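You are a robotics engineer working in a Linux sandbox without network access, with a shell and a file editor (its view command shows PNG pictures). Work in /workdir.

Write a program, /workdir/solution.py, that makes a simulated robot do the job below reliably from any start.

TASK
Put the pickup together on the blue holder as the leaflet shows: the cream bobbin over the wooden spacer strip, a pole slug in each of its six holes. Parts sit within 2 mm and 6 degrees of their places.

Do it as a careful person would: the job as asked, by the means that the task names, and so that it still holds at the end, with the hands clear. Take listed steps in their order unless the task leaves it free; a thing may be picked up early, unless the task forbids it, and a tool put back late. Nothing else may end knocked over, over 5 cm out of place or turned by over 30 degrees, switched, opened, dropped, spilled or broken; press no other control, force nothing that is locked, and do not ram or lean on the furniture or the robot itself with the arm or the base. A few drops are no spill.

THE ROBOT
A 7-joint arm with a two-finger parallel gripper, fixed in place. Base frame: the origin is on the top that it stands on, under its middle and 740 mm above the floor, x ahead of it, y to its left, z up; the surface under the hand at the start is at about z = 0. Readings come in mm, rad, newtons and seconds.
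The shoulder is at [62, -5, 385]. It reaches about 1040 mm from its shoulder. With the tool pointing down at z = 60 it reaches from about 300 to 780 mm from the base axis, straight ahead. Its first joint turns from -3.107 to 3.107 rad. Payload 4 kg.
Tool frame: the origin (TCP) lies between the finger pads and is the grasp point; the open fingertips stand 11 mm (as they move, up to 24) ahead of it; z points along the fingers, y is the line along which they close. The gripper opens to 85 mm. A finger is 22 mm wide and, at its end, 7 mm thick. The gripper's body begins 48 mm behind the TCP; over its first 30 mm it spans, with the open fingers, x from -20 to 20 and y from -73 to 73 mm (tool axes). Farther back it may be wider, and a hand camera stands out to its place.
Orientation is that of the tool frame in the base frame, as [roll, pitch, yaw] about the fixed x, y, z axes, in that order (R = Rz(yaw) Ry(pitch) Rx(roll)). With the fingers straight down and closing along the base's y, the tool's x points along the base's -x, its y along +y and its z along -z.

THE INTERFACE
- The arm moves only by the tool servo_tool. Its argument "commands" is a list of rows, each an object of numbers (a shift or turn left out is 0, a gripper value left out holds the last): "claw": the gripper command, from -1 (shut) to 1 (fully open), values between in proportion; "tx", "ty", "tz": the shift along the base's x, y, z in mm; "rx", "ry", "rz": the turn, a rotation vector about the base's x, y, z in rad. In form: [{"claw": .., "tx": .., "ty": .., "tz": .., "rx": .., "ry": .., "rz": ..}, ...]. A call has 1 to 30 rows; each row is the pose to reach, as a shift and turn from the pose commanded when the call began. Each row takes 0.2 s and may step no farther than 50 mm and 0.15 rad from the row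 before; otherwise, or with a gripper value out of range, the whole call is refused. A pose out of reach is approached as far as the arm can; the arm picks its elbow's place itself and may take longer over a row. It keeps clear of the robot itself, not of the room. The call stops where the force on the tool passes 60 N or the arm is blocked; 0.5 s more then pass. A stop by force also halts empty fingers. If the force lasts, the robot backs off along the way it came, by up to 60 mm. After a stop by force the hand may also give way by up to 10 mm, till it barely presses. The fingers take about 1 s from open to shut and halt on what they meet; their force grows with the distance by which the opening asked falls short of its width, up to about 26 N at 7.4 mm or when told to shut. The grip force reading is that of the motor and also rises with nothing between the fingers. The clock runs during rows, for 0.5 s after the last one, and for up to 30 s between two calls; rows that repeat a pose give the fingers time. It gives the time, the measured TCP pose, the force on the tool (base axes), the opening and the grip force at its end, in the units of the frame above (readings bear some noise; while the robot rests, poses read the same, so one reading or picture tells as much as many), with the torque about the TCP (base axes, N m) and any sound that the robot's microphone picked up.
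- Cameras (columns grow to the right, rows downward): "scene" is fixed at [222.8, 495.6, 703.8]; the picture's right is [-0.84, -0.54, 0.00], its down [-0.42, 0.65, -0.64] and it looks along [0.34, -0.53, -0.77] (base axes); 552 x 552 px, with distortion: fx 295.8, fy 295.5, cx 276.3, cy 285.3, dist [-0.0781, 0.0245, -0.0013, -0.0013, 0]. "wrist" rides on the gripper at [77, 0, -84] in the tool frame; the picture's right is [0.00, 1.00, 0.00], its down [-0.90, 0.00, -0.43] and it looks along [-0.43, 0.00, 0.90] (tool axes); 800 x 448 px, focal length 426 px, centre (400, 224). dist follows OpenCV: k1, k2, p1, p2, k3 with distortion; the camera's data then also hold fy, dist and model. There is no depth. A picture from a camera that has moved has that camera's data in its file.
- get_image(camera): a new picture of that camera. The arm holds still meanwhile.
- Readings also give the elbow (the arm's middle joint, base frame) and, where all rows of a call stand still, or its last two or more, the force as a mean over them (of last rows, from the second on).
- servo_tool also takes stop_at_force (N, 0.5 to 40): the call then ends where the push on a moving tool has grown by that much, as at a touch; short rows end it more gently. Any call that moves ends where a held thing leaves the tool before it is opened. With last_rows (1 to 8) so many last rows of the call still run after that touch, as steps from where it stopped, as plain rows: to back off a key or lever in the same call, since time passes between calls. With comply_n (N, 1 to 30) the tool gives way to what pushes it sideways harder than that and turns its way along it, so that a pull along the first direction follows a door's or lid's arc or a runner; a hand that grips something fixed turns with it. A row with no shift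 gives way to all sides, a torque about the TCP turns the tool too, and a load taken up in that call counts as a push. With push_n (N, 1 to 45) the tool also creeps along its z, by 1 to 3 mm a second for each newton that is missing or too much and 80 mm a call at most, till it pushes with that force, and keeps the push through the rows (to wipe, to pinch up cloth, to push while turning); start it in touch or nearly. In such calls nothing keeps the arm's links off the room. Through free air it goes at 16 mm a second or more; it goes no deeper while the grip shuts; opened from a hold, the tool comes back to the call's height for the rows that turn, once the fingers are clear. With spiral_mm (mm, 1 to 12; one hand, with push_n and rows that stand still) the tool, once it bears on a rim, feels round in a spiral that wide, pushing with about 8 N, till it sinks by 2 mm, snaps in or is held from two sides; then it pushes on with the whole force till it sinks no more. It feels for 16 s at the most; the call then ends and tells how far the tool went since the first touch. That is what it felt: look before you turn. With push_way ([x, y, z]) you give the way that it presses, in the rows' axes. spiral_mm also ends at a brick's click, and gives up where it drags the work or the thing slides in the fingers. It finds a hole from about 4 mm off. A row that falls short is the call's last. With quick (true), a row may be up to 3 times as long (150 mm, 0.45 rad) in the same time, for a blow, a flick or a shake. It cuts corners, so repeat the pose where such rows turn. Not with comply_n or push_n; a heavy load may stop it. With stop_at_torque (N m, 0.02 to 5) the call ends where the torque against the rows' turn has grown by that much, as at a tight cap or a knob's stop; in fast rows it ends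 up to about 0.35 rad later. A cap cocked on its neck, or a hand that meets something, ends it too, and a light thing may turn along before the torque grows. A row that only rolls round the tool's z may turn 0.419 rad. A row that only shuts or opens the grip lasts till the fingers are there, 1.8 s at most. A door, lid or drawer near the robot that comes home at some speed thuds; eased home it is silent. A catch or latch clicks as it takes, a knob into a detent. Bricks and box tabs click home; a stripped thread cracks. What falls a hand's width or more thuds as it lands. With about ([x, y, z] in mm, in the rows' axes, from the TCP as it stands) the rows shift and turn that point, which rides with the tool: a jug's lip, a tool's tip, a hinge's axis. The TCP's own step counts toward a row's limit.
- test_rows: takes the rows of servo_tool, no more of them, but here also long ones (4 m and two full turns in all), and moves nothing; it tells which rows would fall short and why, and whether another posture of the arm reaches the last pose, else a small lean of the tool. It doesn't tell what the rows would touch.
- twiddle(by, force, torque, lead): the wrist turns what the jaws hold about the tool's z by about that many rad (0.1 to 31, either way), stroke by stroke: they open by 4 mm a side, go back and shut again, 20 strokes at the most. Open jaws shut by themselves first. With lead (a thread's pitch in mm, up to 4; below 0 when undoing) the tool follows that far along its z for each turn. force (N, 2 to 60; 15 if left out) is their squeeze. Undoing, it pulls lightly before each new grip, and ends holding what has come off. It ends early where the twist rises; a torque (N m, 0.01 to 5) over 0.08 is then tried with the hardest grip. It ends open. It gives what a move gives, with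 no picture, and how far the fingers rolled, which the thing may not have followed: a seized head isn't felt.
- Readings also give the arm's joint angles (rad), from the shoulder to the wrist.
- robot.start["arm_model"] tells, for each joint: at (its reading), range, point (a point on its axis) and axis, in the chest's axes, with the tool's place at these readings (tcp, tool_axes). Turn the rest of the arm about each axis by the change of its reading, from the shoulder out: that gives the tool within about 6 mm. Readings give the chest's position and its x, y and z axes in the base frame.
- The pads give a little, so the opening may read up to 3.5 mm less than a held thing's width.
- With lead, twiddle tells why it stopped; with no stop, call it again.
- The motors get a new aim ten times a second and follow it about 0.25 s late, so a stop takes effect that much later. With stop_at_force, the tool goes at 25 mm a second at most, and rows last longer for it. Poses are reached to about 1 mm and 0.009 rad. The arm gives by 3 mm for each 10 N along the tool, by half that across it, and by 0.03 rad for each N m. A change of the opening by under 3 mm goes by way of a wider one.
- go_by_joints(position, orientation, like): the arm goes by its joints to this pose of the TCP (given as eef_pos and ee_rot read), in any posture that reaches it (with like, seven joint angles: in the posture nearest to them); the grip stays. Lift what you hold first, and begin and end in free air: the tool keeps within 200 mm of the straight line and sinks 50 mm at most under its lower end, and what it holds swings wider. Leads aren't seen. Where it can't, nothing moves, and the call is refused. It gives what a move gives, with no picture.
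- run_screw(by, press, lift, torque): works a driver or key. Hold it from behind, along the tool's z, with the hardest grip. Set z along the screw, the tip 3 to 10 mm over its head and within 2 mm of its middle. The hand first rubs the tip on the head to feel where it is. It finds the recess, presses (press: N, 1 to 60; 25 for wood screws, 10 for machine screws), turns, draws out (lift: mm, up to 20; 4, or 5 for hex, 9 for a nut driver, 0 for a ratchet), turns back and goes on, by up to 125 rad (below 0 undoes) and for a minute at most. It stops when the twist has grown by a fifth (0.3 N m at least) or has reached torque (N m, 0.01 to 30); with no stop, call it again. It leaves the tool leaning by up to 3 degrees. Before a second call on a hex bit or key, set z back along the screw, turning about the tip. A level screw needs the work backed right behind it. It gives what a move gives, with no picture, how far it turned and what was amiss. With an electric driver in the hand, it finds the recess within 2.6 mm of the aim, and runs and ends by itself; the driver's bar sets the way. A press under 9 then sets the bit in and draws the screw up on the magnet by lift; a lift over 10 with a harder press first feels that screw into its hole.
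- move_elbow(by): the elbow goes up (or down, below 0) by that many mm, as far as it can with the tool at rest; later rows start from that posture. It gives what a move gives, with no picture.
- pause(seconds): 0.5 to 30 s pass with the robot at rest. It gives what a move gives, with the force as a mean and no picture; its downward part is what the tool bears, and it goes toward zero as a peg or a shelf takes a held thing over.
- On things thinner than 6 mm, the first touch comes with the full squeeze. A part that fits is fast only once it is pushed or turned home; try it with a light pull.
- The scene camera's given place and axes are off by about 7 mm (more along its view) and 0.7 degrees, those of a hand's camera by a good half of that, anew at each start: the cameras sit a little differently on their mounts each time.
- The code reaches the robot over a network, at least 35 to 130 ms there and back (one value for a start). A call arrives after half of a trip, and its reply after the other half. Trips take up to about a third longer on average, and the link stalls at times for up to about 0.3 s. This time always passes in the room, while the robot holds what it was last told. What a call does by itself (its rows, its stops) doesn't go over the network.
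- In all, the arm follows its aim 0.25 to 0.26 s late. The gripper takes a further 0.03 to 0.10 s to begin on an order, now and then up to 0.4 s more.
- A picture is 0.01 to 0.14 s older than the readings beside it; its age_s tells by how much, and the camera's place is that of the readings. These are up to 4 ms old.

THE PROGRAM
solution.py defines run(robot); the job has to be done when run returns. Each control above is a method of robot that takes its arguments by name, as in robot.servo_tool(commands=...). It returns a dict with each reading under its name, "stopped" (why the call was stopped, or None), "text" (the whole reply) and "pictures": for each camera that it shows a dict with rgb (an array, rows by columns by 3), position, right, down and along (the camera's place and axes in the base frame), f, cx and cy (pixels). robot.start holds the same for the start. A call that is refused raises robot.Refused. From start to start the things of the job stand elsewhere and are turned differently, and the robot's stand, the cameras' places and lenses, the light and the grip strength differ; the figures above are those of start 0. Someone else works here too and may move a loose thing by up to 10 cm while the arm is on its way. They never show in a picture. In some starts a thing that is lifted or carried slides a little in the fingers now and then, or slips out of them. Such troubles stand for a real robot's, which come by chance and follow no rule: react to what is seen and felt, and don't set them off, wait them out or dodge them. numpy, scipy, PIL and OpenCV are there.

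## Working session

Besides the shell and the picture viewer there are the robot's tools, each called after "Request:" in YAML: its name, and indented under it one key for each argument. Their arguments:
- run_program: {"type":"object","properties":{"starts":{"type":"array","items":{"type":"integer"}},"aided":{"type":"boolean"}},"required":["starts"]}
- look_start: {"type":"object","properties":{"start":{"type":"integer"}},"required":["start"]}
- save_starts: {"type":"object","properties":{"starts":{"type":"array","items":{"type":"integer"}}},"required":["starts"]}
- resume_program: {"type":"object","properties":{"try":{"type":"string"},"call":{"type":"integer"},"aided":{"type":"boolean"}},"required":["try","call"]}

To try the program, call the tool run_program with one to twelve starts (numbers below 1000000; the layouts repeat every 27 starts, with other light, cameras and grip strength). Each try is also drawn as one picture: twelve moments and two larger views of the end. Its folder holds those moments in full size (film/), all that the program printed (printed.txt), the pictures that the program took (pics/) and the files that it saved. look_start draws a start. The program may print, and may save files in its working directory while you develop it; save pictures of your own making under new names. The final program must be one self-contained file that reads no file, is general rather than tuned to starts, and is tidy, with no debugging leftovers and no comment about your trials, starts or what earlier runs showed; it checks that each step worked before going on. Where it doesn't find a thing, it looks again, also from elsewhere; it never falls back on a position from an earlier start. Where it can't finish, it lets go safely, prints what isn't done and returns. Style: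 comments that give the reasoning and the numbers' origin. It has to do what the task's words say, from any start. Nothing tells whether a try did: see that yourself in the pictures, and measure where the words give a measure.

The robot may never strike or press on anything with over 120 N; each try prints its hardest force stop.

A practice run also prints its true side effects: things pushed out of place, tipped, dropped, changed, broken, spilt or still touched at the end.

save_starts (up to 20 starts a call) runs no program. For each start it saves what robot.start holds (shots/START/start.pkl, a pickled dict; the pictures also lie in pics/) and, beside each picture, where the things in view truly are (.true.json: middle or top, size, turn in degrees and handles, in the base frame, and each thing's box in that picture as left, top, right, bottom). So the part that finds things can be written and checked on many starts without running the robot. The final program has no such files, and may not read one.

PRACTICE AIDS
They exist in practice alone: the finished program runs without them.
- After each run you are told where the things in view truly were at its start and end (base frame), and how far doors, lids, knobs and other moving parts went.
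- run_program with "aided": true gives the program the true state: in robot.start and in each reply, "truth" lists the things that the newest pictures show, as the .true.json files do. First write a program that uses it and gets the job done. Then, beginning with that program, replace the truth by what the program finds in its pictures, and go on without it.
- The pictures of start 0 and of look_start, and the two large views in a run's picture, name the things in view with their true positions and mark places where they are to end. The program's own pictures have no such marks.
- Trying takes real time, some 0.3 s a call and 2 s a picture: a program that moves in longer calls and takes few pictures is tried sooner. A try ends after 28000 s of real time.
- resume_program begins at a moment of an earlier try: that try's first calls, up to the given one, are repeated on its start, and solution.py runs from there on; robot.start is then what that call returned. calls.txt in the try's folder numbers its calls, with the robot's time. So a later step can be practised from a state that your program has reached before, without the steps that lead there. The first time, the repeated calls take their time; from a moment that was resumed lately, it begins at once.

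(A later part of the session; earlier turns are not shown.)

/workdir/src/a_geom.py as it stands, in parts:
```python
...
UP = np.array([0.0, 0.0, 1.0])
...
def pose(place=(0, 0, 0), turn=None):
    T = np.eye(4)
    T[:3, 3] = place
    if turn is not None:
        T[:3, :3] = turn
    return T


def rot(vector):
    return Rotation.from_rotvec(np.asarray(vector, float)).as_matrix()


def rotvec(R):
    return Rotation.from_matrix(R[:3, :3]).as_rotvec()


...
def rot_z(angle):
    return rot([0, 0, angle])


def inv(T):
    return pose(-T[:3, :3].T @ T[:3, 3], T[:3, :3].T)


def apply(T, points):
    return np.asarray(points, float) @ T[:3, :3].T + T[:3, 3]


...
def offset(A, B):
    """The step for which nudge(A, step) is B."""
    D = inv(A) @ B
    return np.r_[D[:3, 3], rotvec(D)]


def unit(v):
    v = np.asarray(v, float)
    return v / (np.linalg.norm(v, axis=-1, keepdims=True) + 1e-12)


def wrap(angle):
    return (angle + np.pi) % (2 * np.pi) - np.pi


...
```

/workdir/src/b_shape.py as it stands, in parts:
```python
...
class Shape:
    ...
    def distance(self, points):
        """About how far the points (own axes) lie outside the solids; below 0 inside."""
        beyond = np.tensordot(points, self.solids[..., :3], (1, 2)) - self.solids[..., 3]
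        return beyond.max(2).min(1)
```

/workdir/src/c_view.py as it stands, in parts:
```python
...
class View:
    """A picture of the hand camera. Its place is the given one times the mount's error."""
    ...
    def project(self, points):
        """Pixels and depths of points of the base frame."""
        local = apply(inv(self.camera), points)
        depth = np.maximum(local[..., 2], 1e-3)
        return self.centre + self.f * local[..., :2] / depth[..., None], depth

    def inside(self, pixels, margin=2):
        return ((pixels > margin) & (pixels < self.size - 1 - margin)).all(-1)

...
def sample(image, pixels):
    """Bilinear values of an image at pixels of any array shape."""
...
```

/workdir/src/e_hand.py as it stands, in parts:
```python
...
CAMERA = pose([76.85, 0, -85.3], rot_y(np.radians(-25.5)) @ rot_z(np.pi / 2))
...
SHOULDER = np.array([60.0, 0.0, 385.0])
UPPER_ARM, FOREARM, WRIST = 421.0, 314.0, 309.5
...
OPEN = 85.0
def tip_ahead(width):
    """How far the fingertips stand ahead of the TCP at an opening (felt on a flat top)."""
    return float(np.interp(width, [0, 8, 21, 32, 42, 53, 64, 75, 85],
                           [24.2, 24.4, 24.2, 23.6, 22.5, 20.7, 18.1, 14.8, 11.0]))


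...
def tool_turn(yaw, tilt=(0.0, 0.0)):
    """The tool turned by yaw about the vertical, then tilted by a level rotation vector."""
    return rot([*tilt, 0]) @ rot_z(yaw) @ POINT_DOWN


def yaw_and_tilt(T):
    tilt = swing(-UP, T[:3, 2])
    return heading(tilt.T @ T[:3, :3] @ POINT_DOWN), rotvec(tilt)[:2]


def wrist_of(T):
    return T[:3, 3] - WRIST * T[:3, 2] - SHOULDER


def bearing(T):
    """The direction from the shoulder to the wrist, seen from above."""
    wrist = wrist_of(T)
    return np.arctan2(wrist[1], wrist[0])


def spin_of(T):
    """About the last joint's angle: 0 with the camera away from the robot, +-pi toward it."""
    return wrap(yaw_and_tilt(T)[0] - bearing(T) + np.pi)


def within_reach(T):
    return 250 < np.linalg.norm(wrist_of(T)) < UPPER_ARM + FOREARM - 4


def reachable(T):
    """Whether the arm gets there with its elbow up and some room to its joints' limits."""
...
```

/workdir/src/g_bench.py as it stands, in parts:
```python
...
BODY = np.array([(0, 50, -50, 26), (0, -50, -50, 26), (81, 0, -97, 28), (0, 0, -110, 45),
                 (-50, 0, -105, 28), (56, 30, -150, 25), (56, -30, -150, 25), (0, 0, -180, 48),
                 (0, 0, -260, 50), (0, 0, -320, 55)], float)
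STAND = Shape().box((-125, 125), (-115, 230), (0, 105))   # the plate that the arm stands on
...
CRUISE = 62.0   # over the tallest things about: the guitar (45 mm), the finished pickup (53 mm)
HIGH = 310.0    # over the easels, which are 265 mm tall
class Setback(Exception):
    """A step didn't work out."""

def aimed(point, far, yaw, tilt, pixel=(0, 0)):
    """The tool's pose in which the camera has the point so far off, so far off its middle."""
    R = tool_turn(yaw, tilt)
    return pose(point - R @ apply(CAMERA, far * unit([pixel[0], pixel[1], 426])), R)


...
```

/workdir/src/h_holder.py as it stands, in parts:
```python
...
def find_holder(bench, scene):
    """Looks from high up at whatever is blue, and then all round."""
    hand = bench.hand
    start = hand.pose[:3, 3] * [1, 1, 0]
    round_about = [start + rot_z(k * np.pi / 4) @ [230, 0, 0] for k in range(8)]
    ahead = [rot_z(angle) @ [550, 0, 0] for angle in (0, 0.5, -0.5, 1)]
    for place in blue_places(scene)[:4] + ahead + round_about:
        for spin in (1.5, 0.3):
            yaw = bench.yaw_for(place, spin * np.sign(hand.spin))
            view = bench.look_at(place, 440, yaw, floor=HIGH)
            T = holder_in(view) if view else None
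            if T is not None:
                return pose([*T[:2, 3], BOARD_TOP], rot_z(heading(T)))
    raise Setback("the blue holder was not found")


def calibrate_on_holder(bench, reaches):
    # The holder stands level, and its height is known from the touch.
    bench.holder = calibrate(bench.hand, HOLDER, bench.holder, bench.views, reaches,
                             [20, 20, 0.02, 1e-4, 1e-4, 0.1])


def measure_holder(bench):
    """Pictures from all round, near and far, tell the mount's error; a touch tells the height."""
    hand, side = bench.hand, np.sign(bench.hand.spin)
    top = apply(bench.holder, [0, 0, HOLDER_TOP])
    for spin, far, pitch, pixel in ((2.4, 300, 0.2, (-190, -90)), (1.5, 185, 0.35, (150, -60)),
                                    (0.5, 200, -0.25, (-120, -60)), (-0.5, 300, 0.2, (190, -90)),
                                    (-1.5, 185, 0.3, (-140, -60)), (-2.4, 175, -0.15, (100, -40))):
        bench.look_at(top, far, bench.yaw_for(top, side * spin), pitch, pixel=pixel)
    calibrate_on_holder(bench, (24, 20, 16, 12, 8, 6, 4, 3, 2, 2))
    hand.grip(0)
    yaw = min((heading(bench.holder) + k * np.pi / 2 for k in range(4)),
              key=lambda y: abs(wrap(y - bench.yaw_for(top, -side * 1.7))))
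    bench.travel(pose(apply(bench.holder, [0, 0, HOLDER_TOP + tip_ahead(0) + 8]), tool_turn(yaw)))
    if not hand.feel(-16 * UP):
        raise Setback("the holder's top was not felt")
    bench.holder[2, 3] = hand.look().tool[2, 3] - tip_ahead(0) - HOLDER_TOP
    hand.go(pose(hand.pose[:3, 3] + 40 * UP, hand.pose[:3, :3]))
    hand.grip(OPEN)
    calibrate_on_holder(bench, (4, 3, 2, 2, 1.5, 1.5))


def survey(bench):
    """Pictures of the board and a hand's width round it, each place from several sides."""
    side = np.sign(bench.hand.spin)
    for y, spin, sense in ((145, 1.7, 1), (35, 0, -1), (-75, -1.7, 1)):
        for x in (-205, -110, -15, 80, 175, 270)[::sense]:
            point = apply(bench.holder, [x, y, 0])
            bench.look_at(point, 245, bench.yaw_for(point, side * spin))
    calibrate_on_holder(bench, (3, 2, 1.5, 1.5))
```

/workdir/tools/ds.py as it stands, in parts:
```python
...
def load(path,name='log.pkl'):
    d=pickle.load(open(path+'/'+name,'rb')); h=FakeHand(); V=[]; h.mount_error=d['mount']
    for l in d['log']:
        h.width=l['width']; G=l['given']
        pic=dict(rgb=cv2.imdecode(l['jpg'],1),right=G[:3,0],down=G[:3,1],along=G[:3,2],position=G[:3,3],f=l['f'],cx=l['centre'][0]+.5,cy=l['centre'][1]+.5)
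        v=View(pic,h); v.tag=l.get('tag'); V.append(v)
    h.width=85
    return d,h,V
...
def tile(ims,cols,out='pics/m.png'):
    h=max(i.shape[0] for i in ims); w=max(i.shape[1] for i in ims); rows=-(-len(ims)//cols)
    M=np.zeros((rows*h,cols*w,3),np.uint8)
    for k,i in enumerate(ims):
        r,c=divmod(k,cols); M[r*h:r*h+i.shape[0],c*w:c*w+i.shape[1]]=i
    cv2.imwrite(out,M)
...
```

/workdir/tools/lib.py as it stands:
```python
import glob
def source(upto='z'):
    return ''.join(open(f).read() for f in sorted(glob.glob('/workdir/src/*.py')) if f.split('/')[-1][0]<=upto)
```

View /workdir/pics/m.png

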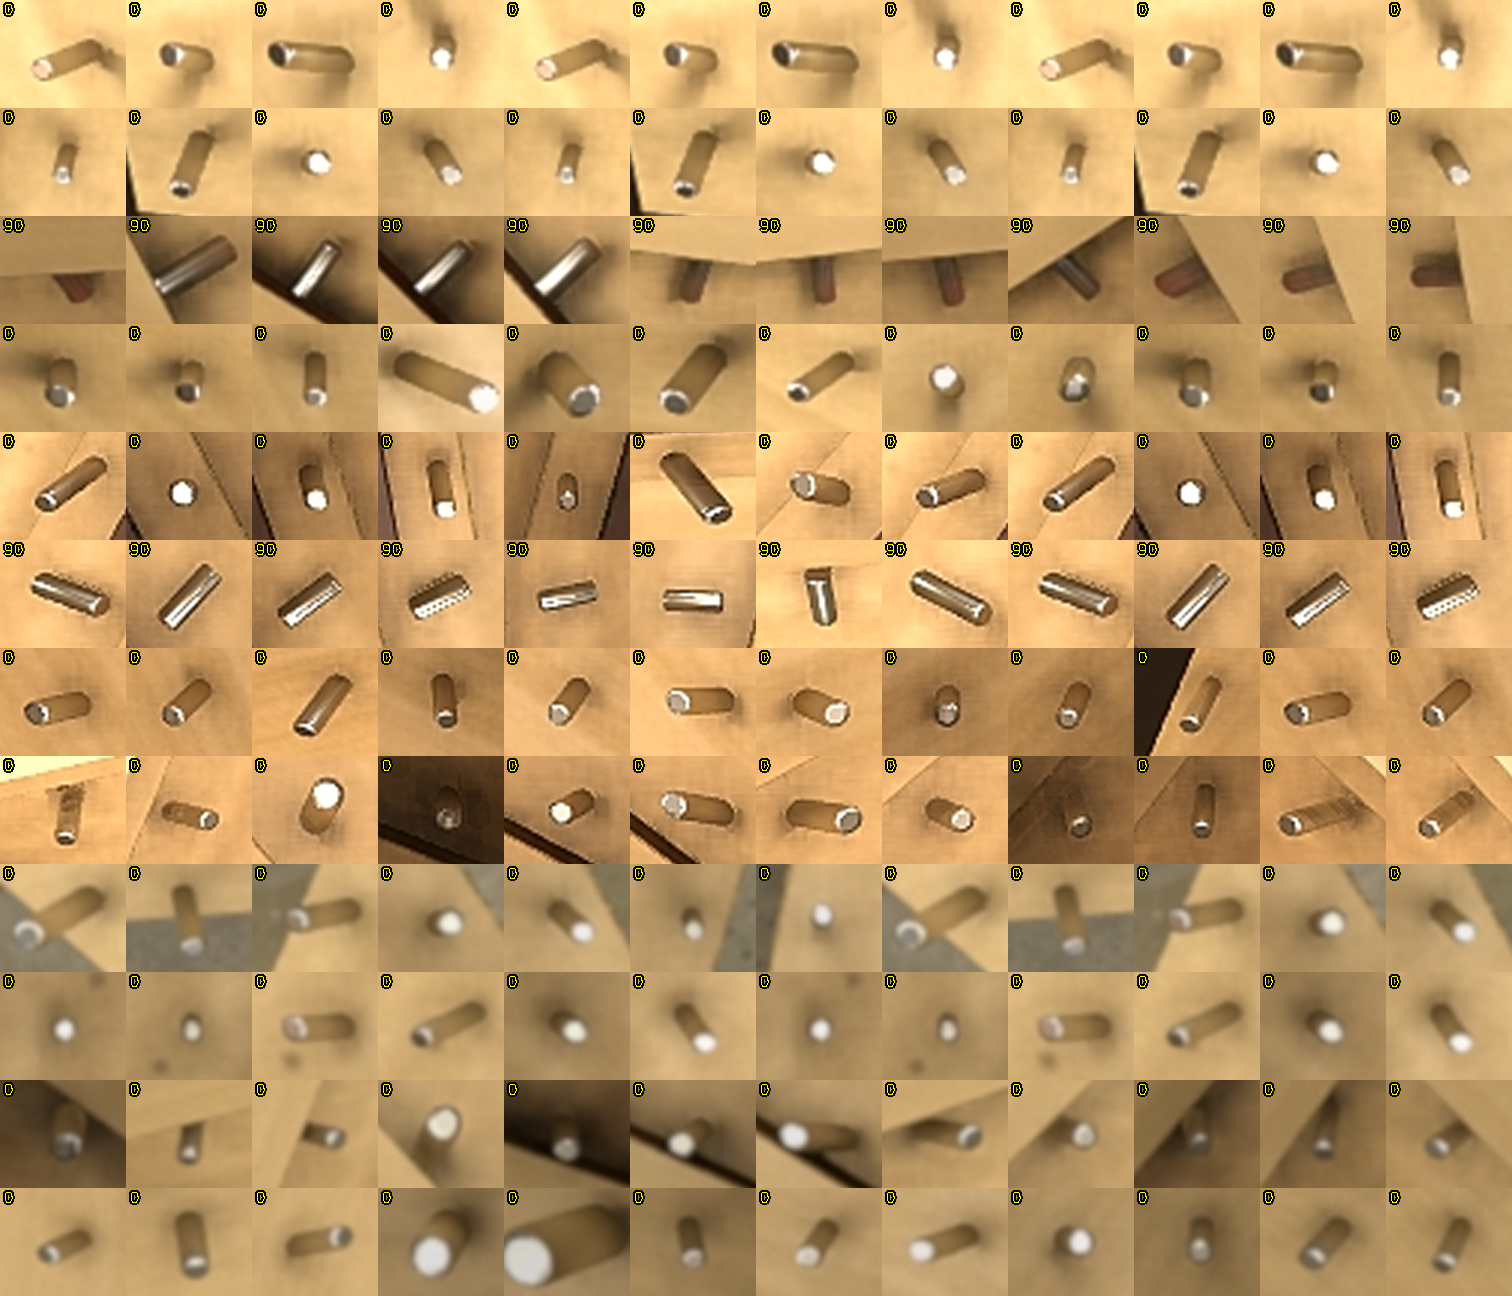

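```bash
cd /workdir; python3 - <<'E'
s=open('src/e_hand.py').read()
a=s.index('def within_reach')
s=s[:a]+'''def reachable(T, spare=12.0):
    """Whether the arm gets there with so many mm of its length to spare."""
    wrist = wrist_of(T)
    far = np.linalg.norm(wrist)
    if not 250 + spare < far < UPPER_ARM + FOREARM - spare:
        return False
    bend = np.arccos((far ** 2 + FOREARM ** 2 - UPPER_ARM ** 2) / (2 * far * FOREARM))
    forearm = rot(unit(np.cross(UP, wrist)) * bend) @ wrist / far
    return forearm @ T[:3, 2] > np.cos(1.95)   # the sixth joint ends at 2.04 rad


def way(A, B, pace=40.0, laps=0):
    """Poses from A to B, one for each row, eased in and out; laps are full turns on top."""
    (yaw, tilt_a), (_, tilt_b) = yaw_and_tilt(A), yaw_and_tilt(B)
    turn = wrap(spin_of(B) - spin_of(A)) + wrap(bearing(B) - bearing(A)) + 2 * np.pi * laps
    shift = B[:3, 3] - A[:3, 3]
    # A row may turn by 0.15 rad; easing makes the middle rows a fifth longer.
    angle = np.hypot(turn, np.linalg.norm(tilt_b - tilt_a))
    count = int(np.ceil(max(np.linalg.norm(shift) / pace, angle / 0.115, 1e-6)))
    share = np.arange(1, count + 1) / count
    share -= 0.2 * np.sin(2 * np.pi * share) / (2 * np.pi)
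    return [pose(A[:3, 3] + s * shift, tool_turn(yaw + s * turn, tilt_a + s * (tilt_b - tilt_a)))
            for s in share]


def shifted(T, shift):
    return pose(T[:3, 3] + shift, T[:3, :3])


class Hand:
    """Moves the tool to poses of the base frame and keeps the newest readings."""

    def __init__(self, robot):
        self.robot = robot
        self.mount_error = np.eye(4)
        self.read(robot.start)

    def read(self, reply):
        self.pose = pose(reply["eef_pos"], Rotation.from_euler("xyz", reply["ee_rot"]).as_matrix())
        self.joints = np.array(reply["joint angles"], float)
        self.width = reply["width"]
        self.stopped = reply["stopped"]
        self.reply = reply

    def look(self):
        view = View(self.robot.get_image(camera="wrist")["pictures"]["wrist"], self)
        self.pose = view.tool
        return view

    def spin_at(self, T):
        """About the last joint's angle at T, if it turns the short way from here."""
        return self.joints[6] + wrap(spin_of(T) - spin_of(self.pose))

    def rows(self, poses):
        steps = [np.r_[T[:3, 3] - self.pose[:3, 3], rotvec(T[:3, :3] @ self.pose[:3, :3].T)]
                 for T in poses]
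        return [dict(zip(("tx", "ty", "tz", "rx", "ry", "rz"), map(float, step)))
                for step in steps]

    def can_go(self, *poses):
        return "would fall short" not in self.robot.test_rows(commands=self.rows(poses))

    def follow(self, poses):
        """Through free air along the poses. Tells whether the tool got to the last one."""
        # Rows are turns from the call's start, so that one call has to stay under half a turn.
        for part in np.array_split(np.arange(len(poses)), -(-len(poses) // 21)):
            ahead = way(self.pose, poses[part[0]])[:8] + [poses[k] for k in part[1:]]
            self.read(self.robot.servo_tool(commands=self.rows(ahead)))
            miss = offset(self.pose, ahead[-1])
            if self.stopped or np.linalg.norm(miss[:3]) > 5 or np.linalg.norm(miss[3:]) > 0.03:
                return False
        return True

    def go(self, T, pace=40.0):
        return self.follow(way(self.pose, T, pace))

    def feel(self, shift, step=1.0, force=2.5):
        """Moves by a shift in short rows till the tool touches something; tells whether it did.

        A plain call lands with a fresh error of about 0.5 mm, a complying one with half that.
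        """
        count = max(1, int(round(np.linalg.norm(shift) / step)))
        for part in np.array_split(np.arange(count), -(-count // 30)):
            poses = [shifted(self.pose, np.multiply(shift, (k + 1) / count))
                     for k in range(len(part))]
            self.read(self.robot.servo_tool(commands=self.rows(poses), stop_at_force=force,
                                            comply_n=15))
            if self.stopped:
                return True
        return False

    def grip(self, width):
        claw = float(np.clip(width / (OPEN / 2) - 1, -1, 1))
        self.read(self.robot.servo_tool(commands=[{"claw": claw}]))

    def untwist(self):
        """Takes the arm by its joints to a posture like the one it began in; the tool stays."""
        like = np.array(self.robot.start["joint angles"], float)
        like[0] += bearing(self.pose) - np.arctan2(*self.robot.start["eef_pos"][1::-1])
        like[6] = spin_of(self.pose)
        try:
            self.read(self.robot.go_by_joints(
                position=self.pose[:3, 3].tolist(), like=like.tolist(),
                orientation=Rotation.from_matrix(self.pose[:3, :3]).as_euler("xyz").tolist()))
        except self.robot.Refused:
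            pass
'''
open('src/e_hand.py','w').write(s)

s=open('src/g_bench.py').read()
a=s.index('def aimed(')
s=s[:a]+'''class Views:
    """The tool's turns and the places in the picture from which a view is chosen."""

    turns = np.repeat([0, 0.3, -0.3, 0.7, -0.7, 1.2, -1.2, 1.8, -1.8, 2.5, -2.5, np.pi], 33)
    tilts = np.tile([(0, 0)] + [(size * np.cos(k * np.pi / 4), size * np.sin(k * np.pi / 4))
                                for size in (0.12, 0.25, 0.38, 0.52) for k in range(8)], (12, 1))
    axes = np.array([tool_turn(turn, tilt) for turn, tilt in zip(turns, tilts)])
    # Pixels from the middle; the upper part of the picture is the one the fingers leave free.
    pixels = np.array([(u, v) for u in range(-210, 211, 70) for v in (-100, -40, 20)])


class Bench:
    """What is known of the workplace, and the ways to move and look about in it."""

    def __init__(self, robot):
        self.hand = Hand(robot)
        self.holder = None
        self.tall = [(STAND, np.eye(4))]
        self.views = []

    def fingertips(self, T, width=None):
        width = self.hand.width if width is None else width
        return apply(T, [(x, s * (width / 2 + 7), tip_ahead(width)) for x in (-11, 11)
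                         for s in (1, -1)])

    def lowest(self, T):
        return min(self.fingertips(T)[:, 2].min(), (apply(T, BODY[:, :3])[:, 2] - BODY[:, 3]).min())

    def room(self, T, width=None):
        """The gap between the hand at T and the tall things."""
        points = np.vstack([apply(T, BODY[:, :3]), self.fingertips(T, width)])
        radii = np.r_[BODY[:, 3], np.full(4, 6)]
        return min((shape.distance(apply(inv(place), points)) - radii).min()
                   for shape, place in self.tall)

    def route(self, T, floor, laps):
        """The rows of the shortest way to T that crosses over the floor height, or None."""
        here = self.hand.pose
        least = min(12, self.room(here) - 1, self.room(T) - 1)
        detours = [[]]
        if self.holder is not None:
            over = apply(self.holder, [40, 40, 130])
            detours += [[pose(over, end[:3, :3]) for end in (here, T)]]
        for height in (floor, floor + 60, HIGH):
            for detour in detours:
                stops = [shifted(stop, max(0, height - self.lowest(stop)) * UP)
                         for stop in (here, *detour, T)]
                stops, poses = [here, *stops, T], []
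                for k, (A, B) in enumerate(zip(stops, stops[1:])):
                    turning = k == len(stops) // 2 - 1
                    if np.abs(A - B).max() > 0.01 or turning and laps:
                        poses += way(A, B, laps=laps * turning)
                if all(self.room(P) >= least and reachable(P, 1) for P in poses):
                    return poses
        return None

    def travel(self, T, floor=CRUISE):
        """Goes to T through free air, turning the way round that the last joint allows."""
        hand, limit = self.hand, np.pi + 0.2   # the elbow makes up for a little
        for attempt in range(4):
            spin = hand.spin_at(T)
            poses = self.route(T, floor, -int(np.sign(spin)) * (abs(spin) > limit))
            if poses is None:
                raise Setback("there is no free way")
            if not poses or hand.follow(poses):
                return
            if hand.stopped:
                raise Setback(hand.stopped)
            if abs(hand.joints[6]) > 3 and limit > 3:
                limit = 3
            elif attempt < 2:
                self.untwist()
        raise Setback("the arm can't get there")

    def untwist(self):
        """The wrist swings wide as it flips back, so that this is done high over the holder."""
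        place = self.hand.pose[:3, 3] if self.holder is None else self.holder[:3, 3]
        T = pose([*place[:2], HIGH + 50], tool_turn(yaw_and_tilt(self.hand.pose)[0]))
        poses = self.route(T, CRUISE, 0)
        if poses is not None and (not poses or self.hand.follow(poses)):
            self.hand.untwist()

    def look(self):
        self.views.append(self.hand.look())
        return self.views[-1]

    def look_at(self, point, far, sight, yaw=None, pixel=None, floor=CRUISE):
        """Takes a picture of a point, as nearly as may be along the wanted line of sight.

        yaw and pixel: the tool's yaw and the point's place in the picture, where they matter.
        """
        hand = self.hand
        firm = yaw is not None
        axes = rot_z(yaw if firm else yaw_and_tilt(hand.pose)[0]) @ Views.axes
        rays = unit(np.c_[Views.pixels, np.full(len(Views.pixels), 426)])
        sights = np.einsum("aij,bj->abi", axes, rays @ CAMERA[:3, :3].T)
        aside = np.linalg.norm(Views.pixels - (pixel or (0, -40)), axis=1)
        cost = (3 * np.arccos(np.clip(sights @ unit(sight), -1, 1))
                + (np.abs(Views.turns) * (0.6 if firm else 0.25)
                   + 1.2 * np.linalg.norm(Views.tilts, axis=1))[:, None]
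                + aside / (60 if pixel else 700))
        farther = np.array([0, 25, 60, 110])
        cost = cost[..., None] + farther / 90
        tried = 0
        for index in np.argsort(cost, axis=None)[:4000]:
            a, b, c = np.unravel_index(index, cost.shape)
            T = pose(point - sights[a, b] * (far + farther[c]) - axes[a] @ CAMERA[:3, 3], axes[a])
            if (abs(spin_of(T)) < 2.7 and self.lowest(T) > floor - 8 and reachable(T)
                    and self.room(T) > 15):
                try:
                    self.travel(T, min(floor, self.lowest(T)))
                    return self.look()
                except Setback:
                    tried += 1
                    if tried == 3:
                        break
        return None

    def yaw_for(self, point, spin):
        """The tool's yaw over a point, for an angle of the last joint."""
        return spin + np.arctan2(point[1], point[0] - SHOULDER[0]) - np.pi


def slanted(direction, angle):
    """A line of sight that leans from straight down toward a compass direction."""
    return np.array([np.sin(angle) * np.cos(direction), np.sin(angle) * np.sin(direction),
                     -np.cos(angle)])
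'''
open('src/g_bench.py','w').write(s)

s=open('src/h_holder.py').read()
s=s.replace('''            yaw = bench.yaw_for(place, spin * np.sign(hand.spin))
            view = bench.look_at(place, 440, yaw, floor=HIGH)''','''            yaw = bench.yaw_for(place, spin * np.sign(hand.joints[6]))
            view = bench.look_at(place, 440, slanted(yaw, 0.15), yaw, (0, -40), HIGH)''')
s=s.replace("np.sign(bench.hand.spin)","np.sign(bench.hand.joints[6])")
a=s.index("    for spin, far, pitch, pixel in"); b=s.index("    calibrate_on_holder(bench, (24")
s=s[:a]+'''    for spin, far, slant, pixel in ((2.3, 300, 0.1, (-210, -100)), (1.4, 185, 0.0, (140, -40)),
                                    (0.5, 200, 0.6, (-140, -40)), (-0.5, 300, 0.1, (210, -100)),
                                    (-1.4, 185, 0.0, (-140, -40)), (-2.3, 190, 0.55, (70, -40))):
        yaw = bench.yaw_for(top, side * spin)
        bench.look_at(top, far, slanted(yaw, slant), yaw, pixel)
'''+s[b:]
s=s.replace('''            bench.look_at(point, 245, bench.yaw_for(point, side * spin))''','''            yaw = bench.yaw_for(point, side * spin)
            bench.look_at(point, 245, slanted(yaw, 0.15), yaw, (0, -40))''')
s=s.replace("hand.go(pose(hand.pose[:3, 3] + 40 * UP, hand.pose[:3, :3]))","hand.go(shifted(hand.pose, 40 * UP))")
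open('src/h_holder.py','w').write(s)
E
cat > /tmp/t.py <<'E'
exec(open('/workdir/tools/ds.py').read())
import itertools
def chroma(im):
    L=np.log(cv2.blur(im,(3,3))+0.03); return L[...,0]-L[...,1],L[...,1]-L[...,2],L[...,1]
ims=[]
for r,ks in (('013_start4',(9,13)),('013_start12',(16,22)),('016_start57',(9,17)),('013_start1',(12,19))):
    d,h,V=load('runs/'+r); H=d['holder']
    g=np.array([(x,y,0) for x in range(-200,200,12) for y in range(-80,90,12) if not (abs(x)<70 and abs(y)<45) and not (75<x and y<12)])
    S=[]
    for v in V[:26]:
        px,_=v.project(apply(H,g)); ok=v.inside(px)&(px[:,1]<270); S.append(sample(np.dstack(chroma(v.image)),px[ok]))
    S=np.vstack(S); m=np.median(S,0); print(r,m)
    for lo,hi in ((-3,-1.6),(-1.6,-1.2),(-1.2,-.8),(-.8,-.5),(-.5,-.25),(-.25,.1)):
        s=S[(S[:,2]>lo)&(S[:,2]<hi)]
        if len(s)>10: print('  ',lo,len(s),np.percentile(s[:,0]-m[0],[5,50,95]),np.percentile(s[:,1]-m[1],[5,50,95]))
    for k in ks:
        v=V[k]; a,b,gg=chroma(v.image)
        ims+=[v.rgb[::2,::2,::-1],np.clip(128+(a-m[0])*600,0,255).astype(np.uint8)[::2,::2,None].repeat(3,2),np.clip(128+(b-m[1])*400,0,255).astype(np.uint8)[::2,::2,None].repeat(3,2)]
tile(ims,3)
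E
python3 /tmp/t.py
```

```text
013_start4 [ 0.21  0.42 -0.35]
   -3 33 [-0.11  0.15  0.71] [-0.3   0.17  0.67]
   -1.6 57 [-0.13  0.04  0.49] [-0.3  -0.01  0.27]
   -1.2 100 [-0.11  0.03  0.32] [-0.22  0.02  0.1 ]
   -0.8 381 [-0.01  0.01  0.03] [-0.05  0.02  0.05]
   -0.5 1667 [-0.01 -0.    0.01] [-0.03  0.    0.03]
   -0.25 442 [-0.16 -0.01  0.  ] [-0.19 -0.01  0.01]
013_start12 [ 0.26  0.43 -0.3 ]
   -3 12 [0.09 0.15 0.6 ] [-0.02  0.06  0.37]
   -1.6 36 [-0.    0.23  0.52] [-0.19  0.06  0.52]
   -1.2 116 [-0.05  0.06  0.42] [-0.08  0.03  0.18]
   -0.8 312 [-0.07  0.02  0.05] [-0.13  0.02  0.06]
   -0.5 1603 [-0.01  0.    0.02] [-0.04  0.    0.04]
   -0.25 808 [-0.21 -0.02 -0.  ] [-0.16 -0.01  0.02]
016_start57 [ 0.19  0.37 -0.49]
   -3 37 [-0.14  0.02  0.49] [-0.32 -0.14  0.28]
   -1.6 49 [-0.17 -0.01  0.34] [-0.33 -0.08  0.28]
   -1.2 132 [-0.12  0.03  0.38] [-0.21  0.03  0.09]
   -0.8 862 [-0.01  0.01  0.02] [-0.04  0.01  0.05]
   -0.5 1245 [-0.02 -0.    0.01] [-0.05 -0.01  0.02]
   -0.25 45 [-0.18 -0.17 -0.11] [-0.36 -0.27 -0.18]
013_start1 [ 0.18  0.35 -0.2 ]
   -3 17 [-0.12 -0.07  0.44] [-0.3  -0.22  0.13]
   -1.6 63 [-0.14 -0.11  0.43] [-0.32 -0.29  0.35]
   -1.2 96 [-0.15 -0.04  0.39] [-0.31 -0.14  0.13]
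   -0.8 251 [-0.03  0.03  0.16] [-0.09  0.04  0.07]
   -0.5 645 [-0.01  0.01  0.03] [-0.04  0.01  0.04]
   -0.25 1704 [-0.11 -0.01  0.01] [-0.04 -0.    0.02]
```

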